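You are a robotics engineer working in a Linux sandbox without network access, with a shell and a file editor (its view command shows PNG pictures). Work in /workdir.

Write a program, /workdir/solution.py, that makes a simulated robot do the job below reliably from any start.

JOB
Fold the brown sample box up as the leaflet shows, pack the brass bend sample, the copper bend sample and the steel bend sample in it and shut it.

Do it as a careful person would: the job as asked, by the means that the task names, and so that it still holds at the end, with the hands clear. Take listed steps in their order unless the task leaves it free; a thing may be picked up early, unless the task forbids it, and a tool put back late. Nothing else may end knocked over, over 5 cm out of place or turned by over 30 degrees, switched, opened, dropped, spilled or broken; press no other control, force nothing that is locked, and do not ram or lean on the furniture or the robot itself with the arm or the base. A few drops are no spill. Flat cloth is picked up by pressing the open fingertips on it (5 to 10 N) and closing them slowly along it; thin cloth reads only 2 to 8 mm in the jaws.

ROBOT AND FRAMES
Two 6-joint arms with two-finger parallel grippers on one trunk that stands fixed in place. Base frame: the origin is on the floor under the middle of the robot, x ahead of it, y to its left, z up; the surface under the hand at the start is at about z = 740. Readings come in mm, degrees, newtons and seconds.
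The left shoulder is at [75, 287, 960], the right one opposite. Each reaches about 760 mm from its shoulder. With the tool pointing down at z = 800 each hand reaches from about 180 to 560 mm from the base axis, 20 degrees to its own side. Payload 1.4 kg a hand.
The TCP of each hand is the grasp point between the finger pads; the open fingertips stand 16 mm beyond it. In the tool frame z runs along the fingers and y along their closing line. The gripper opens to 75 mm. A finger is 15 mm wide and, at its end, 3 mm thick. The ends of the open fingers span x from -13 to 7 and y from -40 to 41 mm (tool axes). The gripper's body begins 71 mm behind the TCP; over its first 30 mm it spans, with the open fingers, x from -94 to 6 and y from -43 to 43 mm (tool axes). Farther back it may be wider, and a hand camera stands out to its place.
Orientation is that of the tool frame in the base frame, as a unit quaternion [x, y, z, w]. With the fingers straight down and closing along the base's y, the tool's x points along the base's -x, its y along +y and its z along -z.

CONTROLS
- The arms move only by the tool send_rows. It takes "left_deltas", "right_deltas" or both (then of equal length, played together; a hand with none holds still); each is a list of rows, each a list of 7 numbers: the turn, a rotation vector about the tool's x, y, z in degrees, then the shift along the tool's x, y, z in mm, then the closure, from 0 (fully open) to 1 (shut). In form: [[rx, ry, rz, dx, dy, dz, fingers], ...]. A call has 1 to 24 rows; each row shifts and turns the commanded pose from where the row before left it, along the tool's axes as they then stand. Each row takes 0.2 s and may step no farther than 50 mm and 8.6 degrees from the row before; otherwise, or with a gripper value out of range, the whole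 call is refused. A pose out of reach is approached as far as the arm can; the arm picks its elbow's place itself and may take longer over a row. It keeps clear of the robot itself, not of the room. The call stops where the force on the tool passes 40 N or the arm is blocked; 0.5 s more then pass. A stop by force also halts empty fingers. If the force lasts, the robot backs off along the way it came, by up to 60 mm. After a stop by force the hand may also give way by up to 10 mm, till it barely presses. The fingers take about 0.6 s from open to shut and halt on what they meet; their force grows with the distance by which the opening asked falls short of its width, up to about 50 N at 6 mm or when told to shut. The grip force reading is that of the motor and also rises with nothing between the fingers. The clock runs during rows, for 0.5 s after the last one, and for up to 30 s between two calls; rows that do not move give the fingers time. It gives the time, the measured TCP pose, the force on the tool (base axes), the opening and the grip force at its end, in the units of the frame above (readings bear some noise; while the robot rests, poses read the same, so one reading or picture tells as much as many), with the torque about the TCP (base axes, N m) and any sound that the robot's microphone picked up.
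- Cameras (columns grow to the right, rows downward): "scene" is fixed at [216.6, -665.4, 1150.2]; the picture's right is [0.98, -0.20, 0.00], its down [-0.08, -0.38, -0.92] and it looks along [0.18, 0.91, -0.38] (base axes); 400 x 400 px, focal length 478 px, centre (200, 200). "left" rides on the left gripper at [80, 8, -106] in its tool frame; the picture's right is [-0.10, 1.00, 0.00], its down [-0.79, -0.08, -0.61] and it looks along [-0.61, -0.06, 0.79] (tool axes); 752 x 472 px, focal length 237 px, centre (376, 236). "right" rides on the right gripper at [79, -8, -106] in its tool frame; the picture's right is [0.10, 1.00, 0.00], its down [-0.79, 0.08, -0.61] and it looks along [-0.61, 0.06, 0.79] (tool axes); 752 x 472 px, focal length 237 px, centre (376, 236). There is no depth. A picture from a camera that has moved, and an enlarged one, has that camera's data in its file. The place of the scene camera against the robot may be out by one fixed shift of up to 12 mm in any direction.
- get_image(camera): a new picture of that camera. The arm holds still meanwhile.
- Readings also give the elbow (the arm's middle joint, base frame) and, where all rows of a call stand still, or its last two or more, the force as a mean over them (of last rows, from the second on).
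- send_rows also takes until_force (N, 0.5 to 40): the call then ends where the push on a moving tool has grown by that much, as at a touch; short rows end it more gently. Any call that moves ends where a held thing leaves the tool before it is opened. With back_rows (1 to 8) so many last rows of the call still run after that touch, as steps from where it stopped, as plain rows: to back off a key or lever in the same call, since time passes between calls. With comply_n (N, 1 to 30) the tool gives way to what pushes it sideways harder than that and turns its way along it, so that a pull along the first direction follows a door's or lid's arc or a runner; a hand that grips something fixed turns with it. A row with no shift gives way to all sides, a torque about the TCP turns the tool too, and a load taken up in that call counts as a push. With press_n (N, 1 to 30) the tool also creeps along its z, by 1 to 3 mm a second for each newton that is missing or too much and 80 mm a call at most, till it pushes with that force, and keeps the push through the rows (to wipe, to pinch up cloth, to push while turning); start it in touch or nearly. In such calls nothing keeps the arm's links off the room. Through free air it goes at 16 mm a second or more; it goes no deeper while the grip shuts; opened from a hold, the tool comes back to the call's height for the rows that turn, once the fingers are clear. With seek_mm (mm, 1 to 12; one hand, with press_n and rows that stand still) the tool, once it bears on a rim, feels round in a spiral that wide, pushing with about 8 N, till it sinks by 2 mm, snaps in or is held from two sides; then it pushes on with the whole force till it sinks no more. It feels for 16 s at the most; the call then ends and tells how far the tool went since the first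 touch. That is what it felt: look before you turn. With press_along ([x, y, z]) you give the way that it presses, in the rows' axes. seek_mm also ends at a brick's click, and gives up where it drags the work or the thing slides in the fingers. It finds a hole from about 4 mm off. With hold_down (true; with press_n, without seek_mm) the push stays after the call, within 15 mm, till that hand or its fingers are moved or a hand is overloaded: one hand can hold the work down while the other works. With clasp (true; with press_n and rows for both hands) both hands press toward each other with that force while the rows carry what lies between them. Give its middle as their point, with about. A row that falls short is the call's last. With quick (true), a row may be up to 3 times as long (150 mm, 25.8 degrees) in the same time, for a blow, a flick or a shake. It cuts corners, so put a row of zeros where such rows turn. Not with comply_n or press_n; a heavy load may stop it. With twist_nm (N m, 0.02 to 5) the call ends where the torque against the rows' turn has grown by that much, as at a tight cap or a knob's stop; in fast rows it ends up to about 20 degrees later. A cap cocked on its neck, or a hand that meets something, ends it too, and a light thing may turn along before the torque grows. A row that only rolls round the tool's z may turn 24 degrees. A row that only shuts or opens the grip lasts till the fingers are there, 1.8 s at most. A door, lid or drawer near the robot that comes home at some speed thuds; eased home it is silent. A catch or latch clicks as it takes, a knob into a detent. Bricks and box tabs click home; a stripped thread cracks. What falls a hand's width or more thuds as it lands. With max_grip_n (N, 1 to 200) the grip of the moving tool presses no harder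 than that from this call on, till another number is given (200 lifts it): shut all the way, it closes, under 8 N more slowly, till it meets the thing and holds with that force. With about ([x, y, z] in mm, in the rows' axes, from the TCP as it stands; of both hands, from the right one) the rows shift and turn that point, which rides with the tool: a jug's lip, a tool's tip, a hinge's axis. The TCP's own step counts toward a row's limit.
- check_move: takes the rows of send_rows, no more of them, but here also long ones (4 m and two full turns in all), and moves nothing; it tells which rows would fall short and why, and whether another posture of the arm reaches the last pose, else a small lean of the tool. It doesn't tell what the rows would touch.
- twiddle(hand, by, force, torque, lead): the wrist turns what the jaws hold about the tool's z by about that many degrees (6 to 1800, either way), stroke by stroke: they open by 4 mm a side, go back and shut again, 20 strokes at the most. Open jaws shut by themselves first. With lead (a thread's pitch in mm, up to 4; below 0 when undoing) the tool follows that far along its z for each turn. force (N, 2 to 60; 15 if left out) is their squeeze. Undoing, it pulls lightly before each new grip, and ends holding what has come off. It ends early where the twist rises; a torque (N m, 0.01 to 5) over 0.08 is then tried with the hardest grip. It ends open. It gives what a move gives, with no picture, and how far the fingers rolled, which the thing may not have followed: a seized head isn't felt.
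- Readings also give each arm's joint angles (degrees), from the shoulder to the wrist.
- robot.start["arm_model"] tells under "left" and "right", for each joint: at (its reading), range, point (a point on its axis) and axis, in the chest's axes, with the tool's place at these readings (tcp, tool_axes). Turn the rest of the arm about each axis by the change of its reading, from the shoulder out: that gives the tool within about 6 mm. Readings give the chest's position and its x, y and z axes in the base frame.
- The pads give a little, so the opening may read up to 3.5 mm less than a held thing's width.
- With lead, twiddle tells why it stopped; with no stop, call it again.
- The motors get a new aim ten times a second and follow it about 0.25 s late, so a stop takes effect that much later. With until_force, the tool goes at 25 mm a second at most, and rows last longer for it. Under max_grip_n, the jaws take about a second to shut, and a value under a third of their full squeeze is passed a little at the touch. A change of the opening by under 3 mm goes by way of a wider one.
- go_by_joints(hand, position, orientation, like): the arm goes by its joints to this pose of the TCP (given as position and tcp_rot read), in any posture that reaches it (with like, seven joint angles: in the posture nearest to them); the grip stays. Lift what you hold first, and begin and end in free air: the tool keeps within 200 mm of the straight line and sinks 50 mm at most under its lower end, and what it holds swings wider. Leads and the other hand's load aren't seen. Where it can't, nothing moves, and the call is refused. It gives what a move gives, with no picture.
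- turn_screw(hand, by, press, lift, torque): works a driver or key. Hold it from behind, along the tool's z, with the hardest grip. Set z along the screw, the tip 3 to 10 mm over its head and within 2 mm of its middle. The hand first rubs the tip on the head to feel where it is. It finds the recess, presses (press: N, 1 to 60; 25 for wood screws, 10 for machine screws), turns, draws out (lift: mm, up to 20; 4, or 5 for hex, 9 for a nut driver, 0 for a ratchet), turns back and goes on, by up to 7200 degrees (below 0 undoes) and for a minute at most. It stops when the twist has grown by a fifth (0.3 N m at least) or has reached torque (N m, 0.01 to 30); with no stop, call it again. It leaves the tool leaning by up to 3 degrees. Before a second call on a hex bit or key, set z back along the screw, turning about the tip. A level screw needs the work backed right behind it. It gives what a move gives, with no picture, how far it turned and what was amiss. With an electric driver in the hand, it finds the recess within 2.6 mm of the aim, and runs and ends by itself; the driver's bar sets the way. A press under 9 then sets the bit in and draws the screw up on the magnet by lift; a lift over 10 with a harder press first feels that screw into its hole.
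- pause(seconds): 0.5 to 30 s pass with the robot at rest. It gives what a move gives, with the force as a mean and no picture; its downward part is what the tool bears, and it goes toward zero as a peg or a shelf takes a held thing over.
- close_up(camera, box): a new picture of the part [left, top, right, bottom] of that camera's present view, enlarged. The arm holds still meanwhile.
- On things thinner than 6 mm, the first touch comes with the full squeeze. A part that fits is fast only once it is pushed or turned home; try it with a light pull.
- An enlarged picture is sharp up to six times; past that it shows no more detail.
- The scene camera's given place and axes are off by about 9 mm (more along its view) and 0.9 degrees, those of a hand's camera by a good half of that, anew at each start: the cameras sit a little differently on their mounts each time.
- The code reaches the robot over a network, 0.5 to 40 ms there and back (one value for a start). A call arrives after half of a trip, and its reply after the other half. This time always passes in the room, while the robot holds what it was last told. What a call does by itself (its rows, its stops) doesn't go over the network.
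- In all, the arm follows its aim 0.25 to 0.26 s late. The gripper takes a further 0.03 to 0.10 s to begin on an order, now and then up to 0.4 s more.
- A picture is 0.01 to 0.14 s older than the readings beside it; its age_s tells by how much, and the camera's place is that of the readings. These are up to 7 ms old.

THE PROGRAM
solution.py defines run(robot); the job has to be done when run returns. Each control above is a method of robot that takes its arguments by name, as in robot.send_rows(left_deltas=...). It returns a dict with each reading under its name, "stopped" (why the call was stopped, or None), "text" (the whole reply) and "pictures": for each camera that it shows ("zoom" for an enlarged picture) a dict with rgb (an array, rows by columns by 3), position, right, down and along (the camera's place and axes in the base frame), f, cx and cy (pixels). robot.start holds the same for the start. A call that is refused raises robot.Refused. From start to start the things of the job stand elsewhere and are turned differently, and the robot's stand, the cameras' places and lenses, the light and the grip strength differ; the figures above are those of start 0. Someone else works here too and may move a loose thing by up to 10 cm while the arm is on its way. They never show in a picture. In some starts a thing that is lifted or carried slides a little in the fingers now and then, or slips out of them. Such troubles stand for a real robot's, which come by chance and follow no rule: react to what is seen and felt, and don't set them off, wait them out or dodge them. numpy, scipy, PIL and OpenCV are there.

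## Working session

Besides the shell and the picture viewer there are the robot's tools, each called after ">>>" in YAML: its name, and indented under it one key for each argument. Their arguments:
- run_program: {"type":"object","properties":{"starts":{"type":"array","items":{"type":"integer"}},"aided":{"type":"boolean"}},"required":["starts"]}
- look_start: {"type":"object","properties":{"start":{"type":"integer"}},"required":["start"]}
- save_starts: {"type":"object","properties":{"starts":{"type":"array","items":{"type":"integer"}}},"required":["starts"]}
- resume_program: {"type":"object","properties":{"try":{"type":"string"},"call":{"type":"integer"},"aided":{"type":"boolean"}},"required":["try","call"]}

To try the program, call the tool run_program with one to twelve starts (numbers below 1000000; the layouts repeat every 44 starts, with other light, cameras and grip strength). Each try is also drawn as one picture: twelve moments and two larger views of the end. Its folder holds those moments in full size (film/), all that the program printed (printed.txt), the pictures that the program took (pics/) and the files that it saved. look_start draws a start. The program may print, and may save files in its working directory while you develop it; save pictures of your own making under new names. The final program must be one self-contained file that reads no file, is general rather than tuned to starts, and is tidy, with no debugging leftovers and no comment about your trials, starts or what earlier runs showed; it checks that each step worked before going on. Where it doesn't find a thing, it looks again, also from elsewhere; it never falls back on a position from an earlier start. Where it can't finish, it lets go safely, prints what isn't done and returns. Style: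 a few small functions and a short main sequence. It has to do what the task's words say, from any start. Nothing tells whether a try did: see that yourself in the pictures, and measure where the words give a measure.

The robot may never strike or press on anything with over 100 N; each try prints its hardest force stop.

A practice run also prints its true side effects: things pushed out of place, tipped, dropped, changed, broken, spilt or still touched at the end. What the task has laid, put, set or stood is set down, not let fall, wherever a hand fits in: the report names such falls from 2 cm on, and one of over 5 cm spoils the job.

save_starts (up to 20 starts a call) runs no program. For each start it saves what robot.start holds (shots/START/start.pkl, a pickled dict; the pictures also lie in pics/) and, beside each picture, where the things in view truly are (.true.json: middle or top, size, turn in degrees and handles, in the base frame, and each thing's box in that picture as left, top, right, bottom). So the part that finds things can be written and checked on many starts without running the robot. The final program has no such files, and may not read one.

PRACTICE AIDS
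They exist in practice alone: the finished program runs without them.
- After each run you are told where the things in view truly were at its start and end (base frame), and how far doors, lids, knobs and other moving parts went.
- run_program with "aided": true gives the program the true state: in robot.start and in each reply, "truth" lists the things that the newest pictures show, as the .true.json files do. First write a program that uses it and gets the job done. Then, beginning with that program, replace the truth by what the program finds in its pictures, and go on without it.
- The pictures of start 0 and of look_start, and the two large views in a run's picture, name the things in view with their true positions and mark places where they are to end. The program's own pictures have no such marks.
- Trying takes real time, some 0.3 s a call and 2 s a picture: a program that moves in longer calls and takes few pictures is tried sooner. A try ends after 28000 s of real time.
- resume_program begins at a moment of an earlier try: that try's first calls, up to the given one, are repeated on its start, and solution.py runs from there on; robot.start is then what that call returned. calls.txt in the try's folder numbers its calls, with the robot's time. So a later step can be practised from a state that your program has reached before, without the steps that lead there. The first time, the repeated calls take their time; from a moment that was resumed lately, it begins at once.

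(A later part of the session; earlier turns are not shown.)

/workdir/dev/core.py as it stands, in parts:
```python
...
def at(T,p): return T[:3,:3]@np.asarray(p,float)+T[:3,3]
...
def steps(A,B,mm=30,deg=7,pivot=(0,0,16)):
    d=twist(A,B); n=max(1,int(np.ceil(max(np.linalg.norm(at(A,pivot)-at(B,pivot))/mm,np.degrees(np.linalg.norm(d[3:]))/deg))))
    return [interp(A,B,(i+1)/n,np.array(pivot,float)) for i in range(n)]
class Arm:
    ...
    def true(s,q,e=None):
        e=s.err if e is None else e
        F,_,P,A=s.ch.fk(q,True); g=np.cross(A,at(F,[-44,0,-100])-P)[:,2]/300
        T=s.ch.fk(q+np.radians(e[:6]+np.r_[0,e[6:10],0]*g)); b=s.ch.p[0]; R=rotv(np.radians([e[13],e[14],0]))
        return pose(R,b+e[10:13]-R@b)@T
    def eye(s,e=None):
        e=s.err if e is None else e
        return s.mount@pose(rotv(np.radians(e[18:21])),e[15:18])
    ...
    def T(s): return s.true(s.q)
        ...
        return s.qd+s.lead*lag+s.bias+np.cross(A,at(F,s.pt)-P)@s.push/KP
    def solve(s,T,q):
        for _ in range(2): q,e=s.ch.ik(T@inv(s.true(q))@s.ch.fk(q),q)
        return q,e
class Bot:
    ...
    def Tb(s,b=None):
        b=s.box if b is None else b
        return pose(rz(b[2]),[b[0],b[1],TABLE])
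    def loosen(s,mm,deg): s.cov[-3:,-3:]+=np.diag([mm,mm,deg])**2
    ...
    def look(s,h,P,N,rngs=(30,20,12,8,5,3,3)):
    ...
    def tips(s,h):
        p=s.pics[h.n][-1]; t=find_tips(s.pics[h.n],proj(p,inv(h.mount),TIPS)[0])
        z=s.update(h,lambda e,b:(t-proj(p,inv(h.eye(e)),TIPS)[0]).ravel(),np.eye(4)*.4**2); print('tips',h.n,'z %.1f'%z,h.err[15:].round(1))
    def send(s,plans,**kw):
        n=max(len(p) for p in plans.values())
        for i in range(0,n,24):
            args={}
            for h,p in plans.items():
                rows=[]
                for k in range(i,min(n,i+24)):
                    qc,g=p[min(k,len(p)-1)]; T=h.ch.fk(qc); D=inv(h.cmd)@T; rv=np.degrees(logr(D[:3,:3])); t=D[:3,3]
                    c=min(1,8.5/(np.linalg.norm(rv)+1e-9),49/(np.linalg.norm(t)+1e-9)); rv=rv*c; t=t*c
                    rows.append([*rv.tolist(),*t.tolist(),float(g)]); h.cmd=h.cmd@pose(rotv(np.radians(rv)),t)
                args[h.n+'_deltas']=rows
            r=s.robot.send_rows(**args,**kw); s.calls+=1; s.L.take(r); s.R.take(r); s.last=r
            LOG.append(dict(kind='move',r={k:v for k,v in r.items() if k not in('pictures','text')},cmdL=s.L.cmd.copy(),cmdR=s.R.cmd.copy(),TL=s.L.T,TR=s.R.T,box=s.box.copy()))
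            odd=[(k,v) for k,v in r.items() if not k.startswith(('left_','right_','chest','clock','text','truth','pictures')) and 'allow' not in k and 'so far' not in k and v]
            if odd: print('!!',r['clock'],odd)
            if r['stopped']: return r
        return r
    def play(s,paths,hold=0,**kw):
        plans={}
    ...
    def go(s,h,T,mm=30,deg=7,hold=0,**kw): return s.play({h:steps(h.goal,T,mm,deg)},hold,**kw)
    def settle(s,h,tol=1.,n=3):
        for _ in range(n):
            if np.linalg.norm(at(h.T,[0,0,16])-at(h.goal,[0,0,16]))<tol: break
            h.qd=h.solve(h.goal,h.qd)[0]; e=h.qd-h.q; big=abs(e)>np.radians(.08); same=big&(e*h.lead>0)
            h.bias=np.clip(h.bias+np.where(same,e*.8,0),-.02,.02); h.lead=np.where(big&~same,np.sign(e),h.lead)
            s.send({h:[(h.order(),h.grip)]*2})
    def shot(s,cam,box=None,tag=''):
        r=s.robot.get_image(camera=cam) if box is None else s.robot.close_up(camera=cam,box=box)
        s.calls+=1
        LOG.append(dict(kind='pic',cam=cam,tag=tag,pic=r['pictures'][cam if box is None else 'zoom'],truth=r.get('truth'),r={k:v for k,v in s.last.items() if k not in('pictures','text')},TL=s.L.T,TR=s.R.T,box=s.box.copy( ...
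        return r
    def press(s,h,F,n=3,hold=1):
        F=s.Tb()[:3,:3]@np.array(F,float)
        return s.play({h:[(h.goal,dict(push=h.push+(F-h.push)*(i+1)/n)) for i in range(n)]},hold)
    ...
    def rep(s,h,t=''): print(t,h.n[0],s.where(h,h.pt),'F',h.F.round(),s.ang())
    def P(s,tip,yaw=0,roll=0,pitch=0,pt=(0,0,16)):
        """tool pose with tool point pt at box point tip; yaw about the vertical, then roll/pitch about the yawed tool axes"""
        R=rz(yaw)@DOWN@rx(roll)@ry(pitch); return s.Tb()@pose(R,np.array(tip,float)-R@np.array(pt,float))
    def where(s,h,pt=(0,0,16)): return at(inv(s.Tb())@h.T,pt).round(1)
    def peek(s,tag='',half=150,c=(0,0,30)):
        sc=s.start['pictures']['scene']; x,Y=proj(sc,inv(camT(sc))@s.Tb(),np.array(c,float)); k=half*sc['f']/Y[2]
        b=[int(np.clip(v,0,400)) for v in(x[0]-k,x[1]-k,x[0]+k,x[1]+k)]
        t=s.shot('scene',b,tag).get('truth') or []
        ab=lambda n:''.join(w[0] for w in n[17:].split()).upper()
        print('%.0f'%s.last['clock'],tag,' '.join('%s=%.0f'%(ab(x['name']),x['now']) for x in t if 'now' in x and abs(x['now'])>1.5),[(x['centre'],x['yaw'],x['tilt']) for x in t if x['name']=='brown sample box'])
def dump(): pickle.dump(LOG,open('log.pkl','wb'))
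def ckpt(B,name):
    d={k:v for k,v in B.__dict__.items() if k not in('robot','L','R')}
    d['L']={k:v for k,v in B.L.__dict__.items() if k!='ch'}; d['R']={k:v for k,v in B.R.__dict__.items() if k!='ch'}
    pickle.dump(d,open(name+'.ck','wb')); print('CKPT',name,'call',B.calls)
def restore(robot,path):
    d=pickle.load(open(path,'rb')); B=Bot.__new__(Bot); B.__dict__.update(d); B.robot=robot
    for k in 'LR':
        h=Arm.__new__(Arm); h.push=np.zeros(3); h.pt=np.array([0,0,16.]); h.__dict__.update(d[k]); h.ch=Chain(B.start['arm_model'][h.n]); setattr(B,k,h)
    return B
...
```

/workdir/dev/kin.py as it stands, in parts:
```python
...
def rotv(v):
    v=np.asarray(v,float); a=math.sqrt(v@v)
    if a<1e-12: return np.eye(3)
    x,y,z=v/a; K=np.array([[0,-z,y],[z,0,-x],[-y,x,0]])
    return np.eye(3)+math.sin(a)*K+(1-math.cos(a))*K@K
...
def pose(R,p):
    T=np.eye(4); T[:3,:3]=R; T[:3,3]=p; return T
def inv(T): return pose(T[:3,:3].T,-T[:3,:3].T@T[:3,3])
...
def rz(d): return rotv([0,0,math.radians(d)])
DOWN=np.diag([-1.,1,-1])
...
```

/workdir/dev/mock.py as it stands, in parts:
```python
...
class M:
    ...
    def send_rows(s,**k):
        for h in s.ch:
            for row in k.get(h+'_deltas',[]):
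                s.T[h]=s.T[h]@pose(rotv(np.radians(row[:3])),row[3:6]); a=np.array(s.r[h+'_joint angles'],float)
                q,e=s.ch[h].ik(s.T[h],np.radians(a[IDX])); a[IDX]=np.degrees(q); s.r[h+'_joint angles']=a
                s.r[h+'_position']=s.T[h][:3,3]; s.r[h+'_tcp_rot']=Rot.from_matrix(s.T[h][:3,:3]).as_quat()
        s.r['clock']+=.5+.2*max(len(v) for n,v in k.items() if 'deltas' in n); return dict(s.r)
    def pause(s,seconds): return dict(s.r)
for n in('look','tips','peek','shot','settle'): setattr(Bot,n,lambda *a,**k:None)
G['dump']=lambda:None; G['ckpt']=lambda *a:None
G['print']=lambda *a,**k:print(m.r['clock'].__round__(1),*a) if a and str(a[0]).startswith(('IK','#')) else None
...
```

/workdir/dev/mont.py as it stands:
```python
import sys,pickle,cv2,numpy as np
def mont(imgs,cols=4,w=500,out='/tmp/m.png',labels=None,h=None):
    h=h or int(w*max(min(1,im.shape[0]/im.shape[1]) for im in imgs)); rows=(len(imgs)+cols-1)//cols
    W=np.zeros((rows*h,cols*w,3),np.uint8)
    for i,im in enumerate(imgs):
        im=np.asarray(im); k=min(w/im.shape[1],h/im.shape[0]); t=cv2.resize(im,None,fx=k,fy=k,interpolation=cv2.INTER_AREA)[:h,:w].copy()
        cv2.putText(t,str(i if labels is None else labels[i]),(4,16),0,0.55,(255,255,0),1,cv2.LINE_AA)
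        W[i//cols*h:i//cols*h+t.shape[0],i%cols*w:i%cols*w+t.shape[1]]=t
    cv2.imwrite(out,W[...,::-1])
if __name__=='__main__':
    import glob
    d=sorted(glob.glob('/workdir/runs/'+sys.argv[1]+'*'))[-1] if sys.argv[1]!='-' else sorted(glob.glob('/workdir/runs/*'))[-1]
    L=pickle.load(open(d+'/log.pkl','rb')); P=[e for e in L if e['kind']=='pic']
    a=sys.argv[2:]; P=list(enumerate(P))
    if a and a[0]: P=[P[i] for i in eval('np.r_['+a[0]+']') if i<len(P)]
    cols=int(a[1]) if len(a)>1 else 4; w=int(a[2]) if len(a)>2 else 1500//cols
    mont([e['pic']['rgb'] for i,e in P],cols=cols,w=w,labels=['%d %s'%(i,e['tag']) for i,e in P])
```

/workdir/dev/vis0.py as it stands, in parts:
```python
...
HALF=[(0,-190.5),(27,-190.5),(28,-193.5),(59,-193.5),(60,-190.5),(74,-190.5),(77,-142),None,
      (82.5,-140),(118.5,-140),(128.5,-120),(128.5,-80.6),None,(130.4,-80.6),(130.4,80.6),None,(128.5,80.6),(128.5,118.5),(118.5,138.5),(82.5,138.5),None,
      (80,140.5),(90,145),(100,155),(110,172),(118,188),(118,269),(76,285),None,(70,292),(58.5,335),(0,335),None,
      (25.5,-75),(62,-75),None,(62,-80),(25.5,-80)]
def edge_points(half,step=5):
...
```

>>> resume_program:
  try: "011_start13"
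  call: 80
  aided: true

```text
start 13: the program ran to its end; ended at 115 s after 11 calls; force stops 0; side effects: sample box is still touched; picture: runs/013_start13/film.png
truly, at the start (base frame, mm): brown sample box middle [410.0, 108.0, 742.0], turned -9.0 degrees; brass bend sample middle [328.0, -221.0, 749.0], turned 119.0 degrees; brown sample box inside top [411.0, 110.0, 743.0], turned -9.0 degrees; copper bend sample middle [410.0, -242.0, 749.0], turned 131.0 degrees; steel bend sample middle [470.0, -155.0, 749.0], turned -16.0 degrees; brown sample box left front ear middle [289.0, 16.0, 742.0], turned to 0.0 degrees (shut 90.0, open 0.0); brown sample box left side middle [307.0, 125.0, 742.0], turned to -0.0 degrees (shut 90.0, open 0.0); brown sample box front wall middle [393.0, 0.0, 742.0], turned to 0.0 degrees (shut 90.0, open 0.0); brown sample box wall top middle [388.0, -29.0, 742.0], turned to 0.0 degrees (shut 90.0, open 0.0); brown sample box inner wall middle [383.0, -57.0, 742.0], turned to 0.0 degrees (shut 90.0, open 0.0); brown sample box left back ear middle [325.0, 233.0, 742.0], turned to -0.0 degrees (shut 90.0, open 0.0); brown sample box back wall middle [428.0, 216.0, 742.0], turned to -0.1 degrees (shut 90.0, open 0.0); brown sample box right front ear middle [496.0, -17.0, 742.0], turned to 0.0 degrees (shut 90.0, open 0.0); brown sample box right side middle [514.0, 91.0, 742.0], turned to -0.0 degrees (shut 90.0, open 0.0); brown sample box left lid wing middle [353.0, 338.0, 741.0], turned to 0.0 degrees (shut 90.0, open 0.0); brown sample box right back ear middle [531.0, 199.0, 742.0], turned to -0.0 degrees (shut 90.0, open 0.0)
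truly, at the end (base frame, mm): brown sample box middle [410.0, 52.0, 741.0], turned -11.0 degrees; brass bend sample middle [328.0, -221.0, 749.0], turned 119.0 degrees; brown sample box inside top [410.0, 54.0, 743.0], turned -11.0 degrees; copper bend sample middle [410.0, -242.0, 749.0], turned 131.0 degrees; steel bend sample middle [472.0, -156.0, 749.0], turned -15.0 degrees; brown sample box right side middle [513.0, 32.0, 742.0], turned to 0.2 degrees (shut 90.0, open 0.0); brown sample box left side middle [307.0, 72.0, 742.0], turned to 0.6 degrees (shut 90.0, open 0.0); brown sample box front wall middle [389.0, -56.0, 742.0], turned to 0.1 degrees (shut 90.0, open 0.0); brown sample box right front ear middle [491.0, -76.0, 742.0], turned to 0.1 degrees (shut 90.0, open 0.0); brown sample box wall top middle [383.0, -84.0, 742.0], turned to 0.0 degrees (shut 90.0, open 0.0); brown sample box left back ear middle [329.0, 179.0, 742.0], turned to 0.0 degrees (shut 90.0, open 0.0); brown sample box back wall middle [431.0, 160.0, 742.0], turned to 0.1 degrees (shut 90.0, open 0.0); brown sample box left front ear middle [286.0, -36.0, 742.0], turned to 0.1 degrees (shut 90.0, open 0.0); brown sample box inner wall middle [378.0, -112.0, 742.0], turned to -0.0 degrees (shut 90.0, open 0.0); brown sample box right back ear middle [534.0, 139.0, 742.0], turned to 0.3 degrees (shut 90.0, open 0.0); brown sample box left lid wing middle [360.0, 284.0, 742.0], turned to 0.1 degrees (shut 90.0, open 0.0)
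truly, parts that move: brown sample box left front ear turns from 90 (shut) to 0 (open) degrees: 0 at the start, 0 to 0.2 on the way, 0.1 at the end; brown sample box left side turns from 90 (shut) to 0 (open) degrees: -0 at the start, -0 to 3 on the way, 0.6 at the end; brown sample box front wall turns from 90 (shut) to 0 (open) degrees: 0 at the start, 0 to 0.1 on the way, 0.1 at the end; brown sample box wall top turns from 90 (shut) to 0 (open) degrees: 0 at the start, 0 to 0 on the way, 0 at the end; brown sample box inner wall turns from 90 (shut) to 0 (open) degrees: 0 at the start, 0 to 0 on the way, -0 at the end; brown sample box left back ear turns from 90 (shut) to 0 (open) degrees: -0 at the start, -0 to 0.1 on the way, 0 at the end; brown sample box back wall turns from 90 (shut) to 0 (open) degrees: -0.1 at the start, -0.1 to 0.1 on the way, 0.1 at the end; brown sample box right front ear turns from 90 (shut) to 0 (open) degrees: 0 at the start, 0 to 0.1 on the way, 0.1 at the end
106 0 LS=2 [([408.0, 52.0, 741.0], -10.0, 0)]
8.0 l [-120.    33.4    3. ] F [-7.  3. -2.] LS=2.0
8.4 l [-119.8   33.6    3. ] F [-7.  4. -2.] LS=2.1
8.8 l [-119.5   33.8    3.4] F [-8.  4. -3.] LS=2.3
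9.2 l [-119.4   34.     3.7] F [-7.  4. -3.] LS=2.5
9.6 l [-119.1   34.1    3.9] F [-7.  4. -2.] LS=2.7
10.0 l [-118.9   34.1    3.9] F [-7.  4. -3.] LS=2.8
10.4 l [-118.6   34.4    4.2] F [-7.  3. -3.] LS=3.0
10.8 l [-71.6   4.7  28. ] F [ 0. -0. -1.] 
CKPT up call 90
115   [([410.0, 52.0, 741.0], -11.0, 0)]
```

```bash
cd /workdir; python3 dev/mont.py - '0,1' 2 600
```

```text
(no output)
```

View /tmp/m.png

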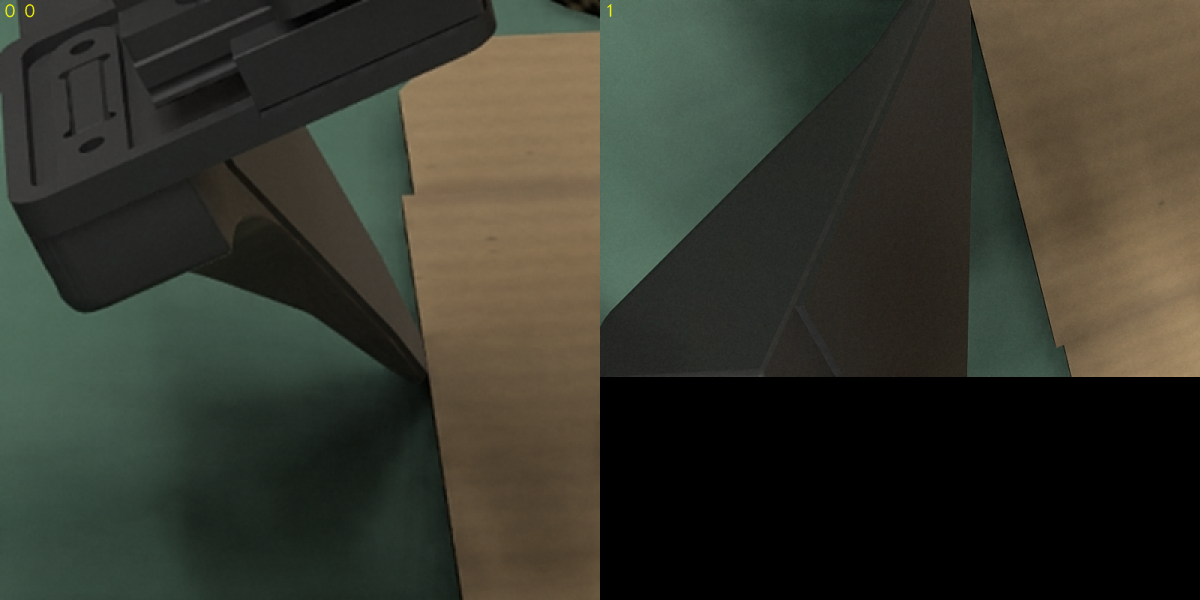

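```bash
cd /workdir; cat > dev/e6.py <<'E'
def run(robot):
    np.set_printoptions(precision=1,suppress=True,linewidth=200)
    B=restore(robot,'/workdir/runs/010_start13/pushed.ck'); L,R=B.L,B.R; P,N,_=edge_points(HALF)
    A=lambda:[x['now'] for x in B.last['truth'] if x['name'].endswith('left side')][0]
    try:
        B.press(R,(-4,0,-25))
        for roll,dn,inw in((-10,15,7),(-20,15,11),(-40,15,7),(-5,5,7),(-30,5,3)):
            sp=lambda u,z:B.P((u,10,z),-90,roll,0,L.pt)
            B.press(L,(0,0,0)); B.go(L,sp(-140,16),hold=1);  B.go(L,sp(-136,0),mm=4); B.press(L,(0,0,-3))
            B.go(L,sp(-127,0),mm=3); B.press(L,(inw,0,-3),5); B.press(L,(inw,0,-dn),5); w0=B.where(L,L.pt); B.press(L,(inw,0,0),5); out=[]
            for f in np.arange(2,20,2):
                B.press(L,(inw,0,f),4); w=B.where(L,L.pt); out.append('%d:%.1f/%.1f'%(f,w[2],A()))
                if w[0]-w0[0]>16 and A()<2 or A()>12: break
            print(roll,dn,inw,w0,' '.join(out),w)
            if A()>5: ckpt(B,'up'); break
        B.peek()
    finally: dump()
E
sh dev/mk e6
```

```text
(no output)
```

>>> resume_program:
  try: "010_start13"
  call: 63
  aided: true

```text
start 13: the program ran to its end; ended at 198 s after 79 calls; force stops 1, the hardest at 45 N; side effects: sample box is still touched; picture: runs/014_start13/film.png
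truly, at the start (base frame, mm): brown sample box middle [410.0, 108.0, 742.0], turned -9.0 degrees; brass bend sample middle [328.0, -221.0, 749.0], turned 119.0 degrees; brown sample box inside top [411.0, 110.0, 743.0], turned -9.0 degrees; copper bend sample middle [410.0, -242.0, 749.0], turned 131.0 degrees; steel bend sample middle [470.0, -155.0, 749.0], turned -16.0 degrees; brown sample box left front ear middle [289.0, 16.0, 742.0], turned to 0.0 degrees (shut 90.0, open 0.0); brown sample box left side middle [307.0, 125.0, 742.0], turned to -0.0 degrees (shut 90.0, open 0.0); brown sample box front wall middle [393.0, 0.0, 742.0], turned to 0.0 degrees (shut 90.0, open 0.0); brown sample box wall top middle [388.0, -29.0, 742.0], turned to 0.0 degrees (shut 90.0, open 0.0); brown sample box inner wall middle [383.0, -57.0, 742.0], turned to 0.0 degrees (shut 90.0, open 0.0); brown sample box left back ear middle [325.0, 233.0, 742.0], turned to -0.0 degrees (shut 90.0, open 0.0); brown sample box back wall middle [428.0, 216.0, 742.0], turned to -0.1 degrees (shut 90.0, open 0.0); brown sample box right front ear middle [496.0, -17.0, 742.0], turned to 0.0 degrees (shut 90.0, open 0.0); brown sample box right side middle [514.0, 91.0, 742.0], turned to -0.0 degrees (shut 90.0, open 0.0); brown sample box left lid wing middle [353.0, 338.0, 741.0], turned to 0.0 degrees (shut 90.0, open 0.0); brown sample box right back ear middle [531.0, 199.0, 742.0], turned to -0.0 degrees (shut 90.0, open 0.0)
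truly, at the end (base frame, mm): brown sample box middle [404.0, 51.0, 741.0], turned -9.0 degrees; brass bend sample middle [328.0, -221.0, 749.0], turned 119.0 degrees; brown sample box inside top [404.0, 53.0, 743.0], turned -9.0 degrees; copper bend sample middle [410.0, -242.0, 749.0], turned 131.0 degrees; steel bend sample middle [472.0, -156.0, 749.0], turned -15.0 degrees; brown sample box left side middle [300.0, 67.0, 742.0], turned to 0.3 degrees (shut 90.0, open 0.0); brown sample box right side middle [507.0, 35.0, 742.0], turned to 0.2 degrees (shut 90.0, open 0.0); brown sample box front wall middle [387.0, -57.0, 742.0], turned to 0.1 degrees (shut 90.0, open 0.0); brown sample box right front ear middle [490.0, -74.0, 742.0], turned to 0.1 degrees (shut 90.0, open 0.0); brown sample box left front ear middle [283.0, -41.0, 742.0], turned to 0.1 degrees (shut 90.0, open 0.0); brown sample box wall top middle [382.0, -86.0, 742.0], turned to -0.0 degrees (shut 90.0, open 0.0); brown sample box left back ear middle [317.0, 175.0, 742.0], turned to 0.1 degrees (shut 90.0, open 0.0); brown sample box inner wall middle [378.0, -114.0, 742.0], turned to -0.0 degrees (shut 90.0, open 0.0); brown sample box back wall middle [420.0, 160.0, 742.0], turned to 0.1 degrees (shut 90.0, open 0.0); brown sample box right back ear middle [524.0, 143.0, 742.0], turned to 0.3 degrees (shut 90.0, open 0.0); brown sample box left lid wing middle [344.0, 281.0, 742.0], turned to 0.1 degrees (shut 90.0, open 0.0)
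truly, parts that move: brown sample box left front ear turns from 90 (shut) to 0 (open) degrees: 0 at the start, 0 to 0.2 on the way, 0.1 at the end; brown sample box left side turns from 90 (shut) to 0 (open) degrees: -0 at the start, -0 to 0.3 on the way, 0.3 at the end; brown sample box front wall turns from 90 (shut) to 0 (open) degrees: 0 at the start, 0 to 0.1 on the way, 0.1 at the end; brown sample box wall top turns from 90 (shut) to 0 (open) degrees: 0 at the start, 0 to 0 on the way, -0 at the end; brown sample box inner wall turns from 90 (shut) to 0 (open) degrees: 0 at the start, 0 to 0 on the way, -0 at the end; brown sample box left back ear turns from 90 (shut) to 0 (open) degrees: -0 at the start, -0 to 0.1 on the way, 0.1 at the end; brown sample box back wall turns from 90 (shut) to 0 (open) degrees: -0.1 at the start, -0.1 to 0.1 on the way, 0.1 at the end; brown sample box right front ear turns from 90 (shut) to 0 (open) degrees: 0 at the start, 0 to 0.1 on the way, 0.1 at the end
 hand out of reach, approached as far as the arm can', "row 3 (row 3: the arm would meet the robot's body; short by 3.0 mm and 0.0 degrees)")]
!! 118.8 [('left hand out of reach, approached as far as the arm can', 'row 4 (row 4: the arm would meet the other arm; short by 7.0 mm and 2.0 degrees)')]
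!! 122.1 [('left hand out of reach, approached as far as the arm can', 'row 5 (row 5: the arm would meet the other arm; short by 9.0 mm and 1.0 degrees)')]
-20 15 11 [-141.    10.4   -4.9] 2:-3.1/0.3 4:-3.1/0.3 6:-3.1/0.3 8:-3.1/0.3 10:-3.1/0.3 12:-3.1/0.3 14:-3.1/0.3 16:-3.1/0.3 18:-3.2/0.3 [-137.3    9.9   -3.2]
!! 137.0 [('left hand out of reach, approached as far as the arm can', "row 2 (row 2: the arm would meet the robot's body; short by 20.0 mm and 4.0 degrees)")]
!! 137.7 [('left hand out of reach, approached as far as the arm can', "row 1 (row 1: the arm would meet the robot's body; short by 17.0 mm and 8.0 degrees)")]
!! 138.5 [('left hand out of reach, approached as far as the arm can', "row 1 (row 1: the arm would meet the robot's body; short by 13.0 mm and 2.0 degrees)")]
!! 139.2 [('left hand out of reach, approached as far as the arm can', "row 1 (row 1: the arm would meet the robot's body; short by 4.0 mm and 1.0 degrees)")]
-40 15 7 [-143.5    8.9   -6.3] 2:-4.2/0.3 4:-4.1/0.3 6:-4.1/0.3 8:-4.1/0.3 10:-4.1/0.3 12:-4.1/0.3 14:-4.1/0.3 16:-4.1/0.3 18:-4.1/0.3 [-137.9    8.8   -4.1]
!! 161.1 [('left hand out of reach, approached as far as the arm can', "row 3 (row 3: the arm would meet the robot's body; short by 28.0 mm and 6.0 degrees)")]
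!! 162.1 [('left hand out of reach, approached as far as the arm can', 'row 2 (row 2: the arm would meet the other arm; short by 1.0 mm and 6.0 degrees)')]
!! 167.1 [('left hand out of reach, approached as far as the arm can', 'row 1 (row 1: the arm would meet the other arm; short by 11.0 mm and 2.0 degrees)')]
-5 5 7 [-143.5   11.3   -4.1] 2:-3.5/0.3 4:-3.5/0.3 6:-3.5/0.3 8:-3.5/0.3 10:-3.5/0.3 12:-3.5/0.3 14:-3.5/0.3 16:-3.5/0.3 18:-3.4/0.3 [-143.1   11.4   -3.4]
!! 185.7 [('stopped', 'stopped in row 4 (left hand): the force on the tool passed its limit at 45 N (the readings are from after the stop); the commanded pose is now the measured one'), ('stopped in row 4 (left hand)', 'the force on the tool passed its limit at 45 N (the readings are from after the stop); the commanded pose is now the measured one')]
-30 5 3 [-155.    10.3   -0.7] 2:4.1/0.3 [-129.2   -4.8    4.1]
198   [([404.0, 51.0, 741.0], -9.0, 0)]
```

```bash
cd /workdir; grep -h -i -A3 "check" runs/00[4-7]*/printed.txt | cut -c1-600 | head -20; grep -n check_move dev/*.py | cut -c1-250
```

```text
(no output)
```

```bash
cd /workdir; cat > dev/e7.py <<'E'
def run(robot):
    import time
    np.set_printoptions(precision=1,suppress=True,linewidth=200)
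    B=restore(robot,'/workdir/runs/010_start13/pushed.ck'); L,R=B.L,B.R
    t=time.time(); r=robot.check_move(left_deltas=[[0,0,0,0,0,-20,0]]*2); print(time.time()-t,{k:v for k,v in r.items() if k!='truth'})
    r=robot.check_move(left_deltas=[[0,0,0,0,0,-20,0]]+[[0,0,0,0,-45,0,0]]*4); print({k:v for k,v in r.items() if k!='truth'})
    r=robot.check_move(left_deltas=[[0,0,0,0,0,-20,0]]+[[0,0,0,0,45,0,0]]*4); print({k:v for k,v in r.items() if k!='truth'})
    print(B.last['clock'],robot.pause(seconds=.5)['clock'])
E
sh dev/mk e7
```

```text
(no output)
```

>>> resume_program:
  try: "010_start13"
  call: 63

```text
start 13: the program ran to its end; ended at 88 s after 4 calls; force stops 0; side effects: sample box is still touched; sample box left side is still touched; picture: runs/015_start13/film.png
truly, at the start (base frame, mm): brown sample box middle [410.0, 108.0, 742.0], turned -9.0 degrees; brass bend sample middle [328.0, -221.0, 749.0], turned 119.0 degrees; brown sample box inside top [411.0, 110.0, 743.0], turned -9.0 degrees; copper bend sample middle [410.0, -242.0, 749.0], turned 131.0 degrees; steel bend sample middle [470.0, -155.0, 749.0], turned -16.0 degrees; brown sample box left front ear middle [289.0, 16.0, 742.0], turned to 0.0 degrees (shut 90.0, open 0.0); brown sample box left side middle [307.0, 125.0, 742.0], turned to -0.0 degrees (shut 90.0, open 0.0); brown sample box front wall middle [393.0, 0.0, 742.0], turned to 0.0 degrees (shut 90.0, open 0.0); brown sample box wall top middle [388.0, -29.0, 742.0], turned to 0.0 degrees (shut 90.0, open 0.0); brown sample box inner wall middle [383.0, -57.0, 742.0], turned to 0.0 degrees (shut 90.0, open 0.0); brown sample box left back ear middle [325.0, 233.0, 742.0], turned to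 -0.0 degrees (shut 90.0, open 0.0); brown sample box back wall middle [428.0, 216.0, 742.0], turned to -0.1 degrees (shut 90.0, open 0.0); brown sample box right front ear middle [496.0, -17.0, 742.0], turned to 0.0 degrees (shut 90.0, open 0.0); brown sample box right side middle [514.0, 91.0, 742.0], turned to -0.0 degrees (shut 90.0, open 0.0); brown sample box left lid wing middle [353.0, 338.0, 741.0], turned to 0.0 degrees (shut 90.0, open 0.0); brown sample box right back ear middle [531.0, 199.0, 742.0], turned to -0.0 degrees (shut 90.0, open 0.0)
truly, at the end (base frame, mm): brown sample box middle [404.0, 51.0, 741.0], turned -9.0 degrees; brass bend sample middle [328.0, -221.0, 749.0], turned 119.0 degrees; brown sample box inside top [405.0, 53.0, 743.0], turned -9.0 degrees; copper bend sample middle [410.0, -242.0, 749.0], turned 131.0 degrees; steel bend sample middle [472.0, -156.0, 749.0], turned -15.0 degrees; brown sample box left side middle [301.0, 67.0, 742.0], turned to 0.3 degrees (shut 90.0, open 0.0); brown sample box right side middle [508.0, 35.0, 742.0], turned to 0.2 degrees (shut 90.0, open 0.0); brown sample box left back ear middle [318.0, 175.0, 742.0], turned to 0.1 degrees (shut 90.0, open 0.0); brown sample box front wall middle [388.0, -58.0, 742.0], turned to 0.1 degrees (shut 90.0, open 0.0); brown sample box right front ear middle [491.0, -74.0, 742.0], turned to 0.1 degrees (shut 90.0, open 0.0); brown sample box wall top middle [383.0, -86.0, 742.0], turned to 0.0 degrees (shut 90.0, open 0.0); brown sample box back wall middle [421.0, 159.0, 741.0], turned to 0.0 degrees (shut 90.0, open 0.0); brown sample box inner wall middle [379.0, -114.0, 742.0], turned to 0.0 degrees (shut 90.0, open 0.0); brown sample box left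 front ear middle [284.0, -42.0, 742.0], turned to 0.2 degrees (shut 90.0, open 0.0); brown sample box right back ear middle [524.0, 143.0, 742.0], turned to 0.3 degrees (shut 90.0, open 0.0); brown sample box left lid wing middle [344.0, 280.0, 742.0], turned to 0.1 degrees (shut 90.0, open 0.0)
truly, parts that move: brown sample box left front ear turns from 90 (shut) to 0 (open) degrees: 0 at the start, 0 to 0.2 on the way, 0.2 at the end; brown sample box left side turns from 90 (shut) to 0 (open) degrees: -0 at the start, -0 to 0.3 on the way, 0.3 at the end; brown sample box front wall turns from 90 (shut) to 0 (open) degrees: 0 at the start, 0 to 0.1 on the way, 0.1 at the end; brown sample box wall top turns from 90 (shut) to 0 (open) degrees: 0 at the start, 0 to 0 on the way, 0 at the end; brown sample box inner wall turns from 90 (shut) to 0 (open) degrees: 0 at the start, 0 to 0 on the way, 0 at the end; brown sample box left back ear turns from 90 (shut) to 0 (open) degrees: -0 at the start, -0 to 0.1 on the way, 0.1 at the end; brown sample box back wall turns from 90 (shut) to 0 (open) degrees: -0.1 at the start, -0.1 to 0 on the way, 0 at the end; brown sample box right front ear turns from 90 (shut) to 0 (open) degrees: 0 at the start, 0 to 0.1 on the way, 0.1 at the end
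0.21037912368774414 {'stopped': None, 'text': 'every row is in reach', 'every row is in reach': '', 'pictures': {}}
{'stopped': None, 'text': "left hand would fall short: row 3, 4, 5 (row 3: the arm would meet the robot's body; short by 38.0 mm and 0.0 degrees; no clear posture reaches the last pose from here)", 'left hand would fall short': "row 3, 4, 5 (row 3: the arm would meet the robot's body; short by 38.0 mm and 0.0 degrees; no clear posture reaches the last pose from here)", 'pictures': {}}
{'stopped': None, 'text': 'left hand would fall short: row 3, 4, 5 (row 3: the arm would meet the other arm; short by 27.0 mm and 0.0 degrees; no clear posture reaches the last pose from here)', 'left hand would fall short': 'row 3, 4, 5 (row 3: the arm would meet the other arm; short by 27.0 mm and 0.0 degrees; no clear posture reaches the last pose from here)', 'pictures': {}}
86.4 87.5
```

```bash
cd /workdir; python3 - <<'E'
s=open('dev/core.py').read()
s=s.replace("            args={}\n","            args={}; was={h:h.cmd for h in plans}\n")
s=s.replace("            r=s.robot.send_rows(**args,**kw);","""            if CHECK:
                c=s.robot.check_move(**args)['text']; s.calls+=1
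                if 'short' in c:
                    for h in plans: h.cmd=was[h]
                    raise RuntimeError(c[:200])
            r=s.robot.send_rows(**args,**kw);""")
s=s.replace("            if r['stopped']: return r","""            if r['stopped']:
                for h in plans: h.cmd=h.read.copy()
                raise RuntimeError('stopped')""")
s=s.replace("LOG=[]","LOG=[]; CHECK=True")
open('dev/core.py','w').write(s)
E
cat > dev/e7.py <<'E'
def run(robot):
    np.set_printoptions(precision=1,suppress=True,linewidth=200)
    B=restore(robot,'/workdir/runs/010_start13/pushed.ck'); L,R=B.L,B.R; P,N,_=edge_points(HALF)
    try:
        B.press(L,(0,0,0)); B.go(L,B.P((-140,30,30),-90,-20,0,L.pt)); B.press(R,(0,0,0)); B.go(R,B.P((50,-40,30),80,0,-20,R.pt)); R.grip=0
        R.pt=np.array([0,-37.5,16]); sp=lambda v,z,roll=-20:B.P((0,v,z),0,roll,0,R.pt)
        B.go(R,sp(-200,60))
        h=L; h.grip=1; h.pt=np.array([6,0,16.]); H=lambda z:B.P((0,10,z),-90,0,-15,h.pt)
        B.go(h,H(40)); B.go(h,H(15),hold=1); B.settle(h); B.go(h,H(3),mm=5); B.press(h,(0,0,-15)); B.rep(h,'hold')
        B.go(R,sp(-200,12),hold=1); B.settle(R); B.go(R,sp(-200,0),mm=4); B.press(R,(0,0,-4)); B.rep(R,'table')
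        B.go(R,sp(-190,0),mm=3); B.press(R,(0,5,-3)); B.peek('pushed',110,(0,-120,20)); B.rep(R,'edge'); ckpt(B,'pushed')
        for f in np.arange(0,30,1.5):
            B.press(R,(0,5,f),4); B.rep(R,f)
            if B.where(R,R.pt)[2]>25: break
        B.peek('up',110,(0,-120,20)); ckpt(B,'up')
    except RuntimeError as e: print(e)
    finally: dump()
E
sh dev/mk e7
```

```text
(no output)
```

>>> resume_program:
  try: "010_start13"
  call: 63
  aided: true

```text
start 13: the program ran to its end; ended at 127 s after 62 calls; force stops 0; side effects: sample box is still touched; picture: runs/016_start13/film.png
truly, at the start (base frame, mm): brown sample box middle [410.0, 108.0, 742.0], turned -9.0 degrees; brass bend sample middle [328.0, -221.0, 749.0], turned 119.0 degrees; brown sample box inside top [411.0, 110.0, 743.0], turned -9.0 degrees; copper bend sample middle [410.0, -242.0, 749.0], turned 131.0 degrees; steel bend sample middle [470.0, -155.0, 749.0], turned -16.0 degrees; brown sample box left front ear middle [289.0, 16.0, 742.0], turned to 0.0 degrees (shut 90.0, open 0.0); brown sample box left side middle [307.0, 125.0, 742.0], turned to -0.0 degrees (shut 90.0, open 0.0); brown sample box front wall middle [393.0, 0.0, 742.0], turned to 0.0 degrees (shut 90.0, open 0.0); brown sample box wall top middle [388.0, -29.0, 742.0], turned to 0.0 degrees (shut 90.0, open 0.0); brown sample box inner wall middle [383.0, -57.0, 742.0], turned to 0.0 degrees (shut 90.0, open 0.0); brown sample box left back ear middle [325.0, 233.0, 742.0], turned to -0.0 degrees (shut 90.0, open 0.0); brown sample box back wall middle [428.0, 216.0, 742.0], turned to -0.1 degrees (shut 90.0, open 0.0); brown sample box right front ear middle [496.0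, -17.0, 742.0], turned to 0.0 degrees (shut 90.0, open 0.0); brown sample box right side middle [514.0, 91.0, 742.0], turned to -0.0 degrees (shut 90.0, open 0.0); brown sample box left lid wing middle [353.0, 338.0, 741.0], turned to 0.0 degrees (shut 90.0, open 0.0); brown sample box right back ear middle [531.0, 199.0, 742.0], turned to -0.0 degrees (shut 90.0, open 0.0)
truly, at the end (base frame, mm): brown sample box middle [404.0, 52.0, 741.0], turned -9.0 degrees; brass bend sample middle [328.0, -221.0, 749.0], turned 119.0 degrees; brown sample box inside top [405.0, 53.0, 743.0], turned -9.0 degrees; copper bend sample middle [410.0, -242.0, 749.0], turned 131.0 degrees; steel bend sample middle [472.0, -156.0, 749.0], turned -15.0 degrees; brown sample box wall top middle [384.0, -85.0, 742.0], turned to 0.3 degrees (shut 90.0, open 0.0); brown sample box front wall middle [388.0, -57.0, 742.0], turned to 0.5 degrees (shut 90.0, open 0.0); brown sample box inner wall middle [379.0, -114.0, 743.0], turned to 0.3 degrees (shut 90.0, open 0.0); brown sample box back wall middle [421.0, 160.0, 741.0], turned to 0.0 degrees (shut 90.0, open 0.0); brown sample box left side middle [301.0, 67.0, 742.0], turned to 0.3 degrees (shut 90.0, open 0.0); brown sample box right side middle [508.0, 36.0, 742.0], turned to 0.2 degrees (shut 90.0, open 0.0); brown sample box right front ear middle [491.0, -73.0, 742.0], turned to 0.1 degrees (shut 90.0, open 0.0); brown sample box left front ear middle [285.0, -41.0, 742.0], turned to 0.1 degrees (shut 90.0, open 0.0); brown sample box left back ear middle [318.0, 175.0, 742.0], turned to 0.1 degrees (shut 90.0, open 0.0); brown sample box right back ear middle [524.0, 144.0, 742.0], turned to 0.3 degrees (shut 90.0, open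 0.0); brown sample box lid middle [437.0, 263.0, 742.0], turned to -0.0 degrees (shut 90.0, open 0.0)
truly, parts that move: brown sample box left front ear turns from 90 (shut) to 0 (open) degrees: 0 at the start, 0 to 0.2 on the way, 0.1 at the end; brown sample box left side turns from 90 (shut) to 0 (open) degrees: -0 at the start, -0 to 0.3 on the way, 0.3 at the end; brown sample box front wall turns from 90 (shut) to 0 (open) degrees: 0 at the start, 0 to 1.3 on the way, 0.5 at the end; brown sample box wall top turns from 90 (shut) to 0 (open) degrees: 0 at the start, 0 to 0.4 on the way, 0.3 at the end; brown sample box inner wall turns from 90 (shut) to 0 (open) degrees: 0 at the start, 0 to 0.3 on the way, 0.3 at the end; brown sample box left back ear turns from 90 (shut) to 0 (open) degrees: -0 at the start, -0 to 0.1 on the way, 0.1 at the end; brown sample box back wall turns from 90 (shut) to 0 (open) degrees: -0.1 at the start, -0.1 to 0 on the way, 0 at the end; brown sample box right front ear turns from 90 (shut) to 0 (open) degrees: 0 at the start, 0 to 0.1 on the way, 0.1 at the end
hold l [-2.6  9.6 -0.9] F [ 2.  0. 15.] 
table r [   0.3 -200.    -1.6] F [1. 0. 6.] 
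111 pushed  [([404.0, 51.0, 741.0], -9.0, 0)]
edge r [   1.1 -189.2   -0.9] F [-3. -4.  2.] 
CKPT pushed call 104
0.0 r [   1.5 -188.9   -0.5] F [-3. -6.  1.] 
1.5 r [   1.9 -188.8   -0.4] F [-4. -6. -0.] 
3.0 r [   2.  -188.7    0.1] F [-3. -6.  0.] 
4.5 r [   2.  -188.6    1.3] F [-4. -6. -1.] 
6.0 r [   2.3 -188.4    2.7] F [-2. -6. -1.] FW=1.3
7.5 r [   2.5 -188.2    3.1] F [-2. -6. -1.] FW=1.3
9.0 r [   3.  -187.8    3.6] F [-2. -7. -2.] FW=1.3
10.5 r [   3.5 -187.7    5. ] F [-1. -7. -2.] FW=1.3
12.0 r [  14.  -150.8   23.7] F [ 0. -0. -1.] 
13.5 r [  14.2 -149.7   25.8] F [ 0.  0. -2.] 
127 up  [([404.0, 52.0, 741.0], -9.0, 0)]
CKPT up call 125
```

```bash
cd /workdir
python3 - <<'E'
import json,pickle,numpy as np
for t in json.load(open('/workdir/shots/18/pics/000_left.true.json'))['things'][:30]:
    if 'box ' not in t['name']: print(t['name'],t.get('centre'),t.get('yaw'))
E
cat >> dev/core.py <<'E'

def calib(B,h,poses):
    P,N,_=edge_points(HALF)
    for tip,yaw,roll,pitch in poses:
        B.go(h,B.P(tip,yaw,roll,pitch),hold=2); B.look(h,P,N)
    B.tips(h)
def drag(B,h,goal,at_=(0,0),yaw=-60):
    P,N,_=edge_points(HALF); H=lambda z:B.P((*at_,z),yaw)
    B.go(h,H(40)); B.go(h,H(15),hold=1); B.go(h,H(2),mm=5); B.press(h,(0,0,-12)); d=np.array(goal,float)-B.box
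    B.press(h,(*(rz(-B.box[2])[:2,:2]@d[:2]/np.linalg.norm(d[:2])*6),-12)); B.box=np.array(goal,float); B.go(h,H(2),mm=6,deg=2,hold=2); B.rep(h,'dragged')
    B.press(h,(0,0,0)); B.go(h,H(30),mm=10); B.loosen(15,5); B.go(h,B.P((at_[0]-10,at_[1],90),yaw+20),hold=2); B.look(h,P,N)
E
cat > dev/e8.py <<'E'
def run(robot):
    np.set_printoptions(precision=1,suppress=True,linewidth=200)
    B=Bot(robot); L,R=B.L,B.R; P,N,_=edge_points(HALF)
    b=[t for t in B.start['truth'] if t['name']=='brown sample box'][0]; B.box=np.array([*b['centre'][:2],b['yaw']])
    try:
        B.play({R:steps(R.goal,pose(DOWN,[300,-300,950]))})
        calib(B,L,(((-60,0,110),-10,0,10),((-50,-20,60),-80,15,0),((-40,-10,60),-80,-20,-10),((-40,0,60),-30,0,15)))
        drag(B,L,(420,110,10),(-20,0)); B.peek('dragged')
        B.play({L:steps(L.goal,pose(DOWN,[300,300,950]))})
        calib(B,R,(((-40,-90,100),20,0,0),((-20,-70,60),70,-15,0),((-20,-70,60),70,20,-10),((-30,-60,60),40,0,-5)))
        ckpt(B,'setup'); B.peek(); B.shot('right')
    except RuntimeError as e: print(e)
    finally: dump()
E
sh dev/mk e8 18
```

```text
brown sample box [521.0, 148.0, 741.0] 11.0
brass bend sample [419.0, -74.0, 749.0] 178.0
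copper bend sample [507.0, -75.0, 751.0] 147.0
steel bend sample [727.0, -99.0, 749.0] 60.0Traceback (most recent call last):
  File "/workdir/dev/mock.py", line 20, in <module>
    m=M(); run(m); print('time',m.r['clock'])
           ~~~^^^
  File "<string>", line 284, in run
  File "<string>", line 213, in play
  File "<string>", line 190, in send
AttributeError: 'M' object has no attribute 'check_move'
```

```bash
cd /workdir; sed -i "s/^G\['dump'\]=/G['CHECK']=False; G['dump']=/" dev/mock.py; sed -i 's/drag(B,L,(420,110,10),(-20,0))/drag(B,L,(415,150,10),(-20,0))/' dev/e8.py; sh dev/mk e8 18
```

```text
1.9 IK fail left 67 [19. 73. 16. 88. 87. 20.] [-57.  -0. 126.]
3.8 IK fail left 42 [19. 73. 16. 88. 86. 14.] [-56.  -2. 121.]
3.8 IK fail left 29 [20. 73. 17. 88. 85.  8.] [-55.  -4. 117.]
3.8 IK fail left 21 [20. 74. 17. 88. 84.  2.] [-54.  -5. 112.]
3.8 IK fail left 65 [21. 69. 27. 88. 84. -4.] [-53.  -7. 108.]
3.8 IK fail left 12 [ 21.  75.  17.  88.  83. -10.] [-52.  -9. 103.]
3.8 IK fail left 7 [ 21.  75.  17.  88.  82. -16.] [-51. -11.  98.]
3.8 IK fail left 7 [ 22.  76.  17.  88.  82. -22.] [-50. -12.  94.]
3.8 IK fail left 10 [ 22.  77.  17.  88.  81. -28.] [-49. -14.  89.]
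3.8 IK fail left 75 [ 23.  73.  23.  88.  81. -34.] [-48. -16.  85.]
3.8 IK fail left 22 [ 23.  81.  10.  88.  80. -40.] [-47. -17.  80.]
3.8 IK fail left 17 [ 23.  81.  11.  88.  79. -47.] [-46. -19.  75.]
6.9 IK fail left 286 [ 24. 118.   2.  88.  82. -46.] [-46. -17.  76.]
6.9 IK fail left 291 [ 25. 118.   2.  88.  85. -45.] [-46. -16.  76.]
6.9 IK fail left 296 [ 26. 118.   2.  88.  88. -44.] [-46. -14.  76.]
```

```bash
cd /workdir; python3 - <<'E'
s=open('dev/core.py').read()
s=s.replace("    def solve(s,T,q):","""    def easy(s,T,q=None):
        q,e=s.solve(T,np.radians([0,40,90,40,90,0]) if q is None else q); d=np.degrees(q)
        return e<1 and d[2]>35 and abs(d[3])<80 and abs(d[5])<110
    def lean(s,T,pt=(0,0,16)):
        p=at(T,pt); d=p-s.ch.p[0]; ax=np.cross(d,[0,0,1]); ax/=np.linalg.norm(ax)
        for a in range(0,70,5):
            R=rotv(ax*np.radians(a))@T[:3,:3]; U=pose(R,p-R@np.array(pt,float))
            if s.easy(U): return U
        raise RuntimeError('out of reach')
    def solve(s,T,q):""")
s=s.replace("B.go(h,B.P(tip,yaw,roll,pitch),hold=2); B.look","B.go(h,h.lean(B.P(tip,yaw,roll,pitch)),hold=2); B.look")
s=s.replace("H=lambda z:B.P((*at_,z),yaw)","H=lambda z:h.lean(B.P((*at_,z),yaw))").replace("B.go(h,B.P((at_[0]-10,at_[1],90),yaw+20),hold=2)","B.go(h,h.lean(B.P((at_[0]-10,at_[1],90),yaw+20)),hold=2)")
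s=s.replace("B.go(h,H(40)); B.go(h,H(15),hold=1); B.go(h,H(2),mm=5); B.press(h,(0,0,-12)); d=","up=lambda T,z:pose(np.eye(3),[0,0,z])@T; T=up(H(40),-38); B.go(h,up(T,38)); B.go(h,up(T,13),hold=1); B.go(h,T,mm=5); B.press(h,(0,0,-12)); T=inv(B.Tb())@T; d=")
s=s.replace("B.go(h,H(2),mm=6,deg=2,hold=2); B.rep(h,'dragged')","B.go(h,B.Tb()@T,mm=6,deg=2,hold=2); B.rep(h,'dragged')").replace("B.go(h,H(30),mm=10); B.loosen","B.go(h,up(h.goal,28),mm=10); B.loosen")
open('dev/core.py','w').write(s)
E
sed -i 's/(415,150,10),(-20,0))/(415,150,10),(-60,0),-40)/' dev/e8.py; sh dev/mk e8 18
```

```text
time 37.1
```

>>> run_program:
  starts: [18]
  aided: true

```text
start 18: the program ran to its end; ended at 39 s after 50 calls; force stops 0; side effects: none; picture: runs/017_start18/film.png
truly, at the start (base frame, mm): brown sample box middle [521.0, 148.0, 741.0], turned 11.0 degrees; brass bend sample middle [419.0, -74.0, 749.0], turned 178.0 degrees; brown sample box inside top [521.0, 150.0, 743.0], turned 11.0 degrees; copper bend sample middle [507.0, -75.0, 751.0], turned 147.0 degrees; steel bend sample middle [727.0, -99.0, 749.0], turned 60.0 degrees; brown sample box left back ear middle [398.0, 235.0, 741.0], turned to 0.0 degrees (shut 90.0, open 0.0); brown sample box left side middle [419.0, 128.0, 741.0], turned to 0.0 degrees (shut 90.0, open 0.0); brown sample box left lid wing middle [387.0, 344.0, 741.0], turned to 0.0 degrees (shut 90.0, open 0.0); brown sample box back wall middle [500.0, 256.0, 741.0], turned to 0.0 degrees (shut 90.0, open 0.0); brown sample box left front ear middle [440.0, 20.0, 741.0], turned to -0.0 degrees (shut 90.0, open 0.0); brown sample box lid middle [480.0, 359.0, 741.0], turned to 0.0 degrees (shut 90.0, open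 0.0); brown sample box front wall middle [543.0, 41.0, 742.0], turned to 0.0 degrees (shut 90.0, open 0.0); brown sample box wall top middle [548.0, 12.0, 742.0], turned to -0.0 degrees (shut 90.0, open 0.0); brown sample box right back ear middle [603.0, 276.0, 741.0], turned to 0.0 degrees (shut 90.0, open 0.0); brown sample box right side middle [624.0, 169.0, 742.0], turned to -0.0 degrees (shut 90.0, open 0.0); brown sample box inner wall middle [554.0, -15.0, 741.0], turned to -0.0 degrees (shut 90.0, open 0.0)
truly, at the end (base frame, mm): brown sample box middle [414.0, 160.0, 742.0], turned 9.0 degrees; brass bend sample middle [419.0, -74.0, 749.0], turned 178.0 degrees; brown sample box inside top [414.0, 162.0, 743.0], turned 9.0 degrees; copper bend sample middle [490.0, -76.0, 749.0], turned 169.0 degrees; steel bend sample middle [727.0, -99.0, 749.0], turned 60.0 degrees; brown sample box front wall middle [431.0, 52.0, 742.0], turned to 0.0 degrees (shut 90.0, open 0.0); brown sample box wall top middle [435.0, 23.0, 742.0], turned to -0.0 degrees (shut 90.0, open 0.0); brown sample box left front ear middle [327.0, 36.0, 741.0], turned to 0.1 degrees (shut 90.0, open 0.0); brown sample box left side middle [311.0, 145.0, 741.0], turned to -0.5 degrees (shut 90.0, open 0.0); brown sample box inner wall middle [439.0, -5.0, 742.0], turned to -0.0 degrees (shut 90.0, open 0.0); brown sample box right front ear middle [534.0, 67.0, 742.0], turned to 0.1 degrees (shut 90.0, open 0.0); brown sample box right side middle [518.0, 176.0, 742.0], turned to 0.2 degrees (shut 90.0, open 0.0); brown sample box back wall middle [398.0, 269.0, 741.0], turned to 0.0 degrees (shut 90.0, open 0.0); brown sample box left back ear middle [295.0, 253.0, 741.0], turned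 to 0.2 degrees (shut 90.0, open 0.0); brown sample box left lid wing middle [289.0, 361.0, 742.0], turned to 0.0 degrees (shut 90.0, open 0.0); brown sample box right back ear middle [501.0, 284.0, 742.0], turned to 0.2 degrees (shut 90.0, open 0.0)
truly, parts that move: brown sample box left back ear turns from 90 (shut) to 0 (open) degrees: 0 at the start, 0 to 0.2 on the way, 0.2 at the end; brown sample box left side turns from 90 (shut) to 0 (open) degrees: 0 at the start, -0.5 to 0 on the way, -0.5 at the end; brown sample box left lid wing turns from 90 (shut) to 0 (open) degrees: 0 at the start, 0 to 0 on the way, 0 at the end; brown sample box back wall turns from 90 (shut) to 0 (open) degrees: 0 at the start, 0 to 0 on the way, 0 at the end; brown sample box left front ear turns from 90 (shut) to 0 (open) degrees: -0 at the start, -0 to 0.1 on the way, 0.1 at the end; brown sample box lid turns from 90 (shut) to 0 (open) degrees: 0 at the start, 0 to 0 on the way, 0 at the end; brown sample box front wall turns from 90 (shut) to 0 (open) degrees: 0 at the start, 0 to 0 on the way, 0 at the end; brown sample box wall top turns from 90 (shut) to 0 (open) degrees: -0 at the start, -0 to -0 on the way, -0 at the end
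look left 204 207 tcp innov [0.7 2.2 0.1] z 0.7 box [519.  148.6  10. ]
look left 92 92 tcp innov [1.6 4.4 2.1] z 2.8 box [515.3 147.5  10. ]
look left 108 108 tcp innov [ 3.2 -0.2 -1.3] z 1.4 box [513.6 147.9  11.3]
look left 123 126 tcp innov [-0.1 -1.6 -0.1] z 1.6 box [513.1 149.   11.5]
tips left z 1.9 [-0.  -3.4  2.  -0.5  0.2  0. ]
dragged l [-79.6  14.    0.6] F [ 6. -2. 10.] 
look left 128 128 tcp innov [  7.  -13.1   0.2] z 1.7 box [406.4 161.3   9.3]
26 dragged  [([414.0, 160.0, 742.0], 9.0, 0)]
look right 122 123 tcp innov [-6.9 -3.1 -2. ] z 0.7 box [408.  161.3   9.3]
look right 110 110 tcp innov [ 3.   1.3 -0.3] z 2.3 box [407.2 159.6   9.1]
look right 122 125 tcp innov [ 1.5 -1.9 -2.4] z 1.7 box [406.1 159.5   9. ]
look right 102 104 tcp innov [1.  0.9 0.8] z 2.9 box [405.8 159.2   9.1]
tips right z 1.9 [ 0.6 -3.5  0.3  0.3  0.2  0.1]
CKPT setup call 48
39   [([414.0, 160.0, 742.0], 9.0, 0)]
```

```bash
cd /workdir; python3 dev/mont.py - '4,5,10,11' 2 600
```

```text
(no output)
```

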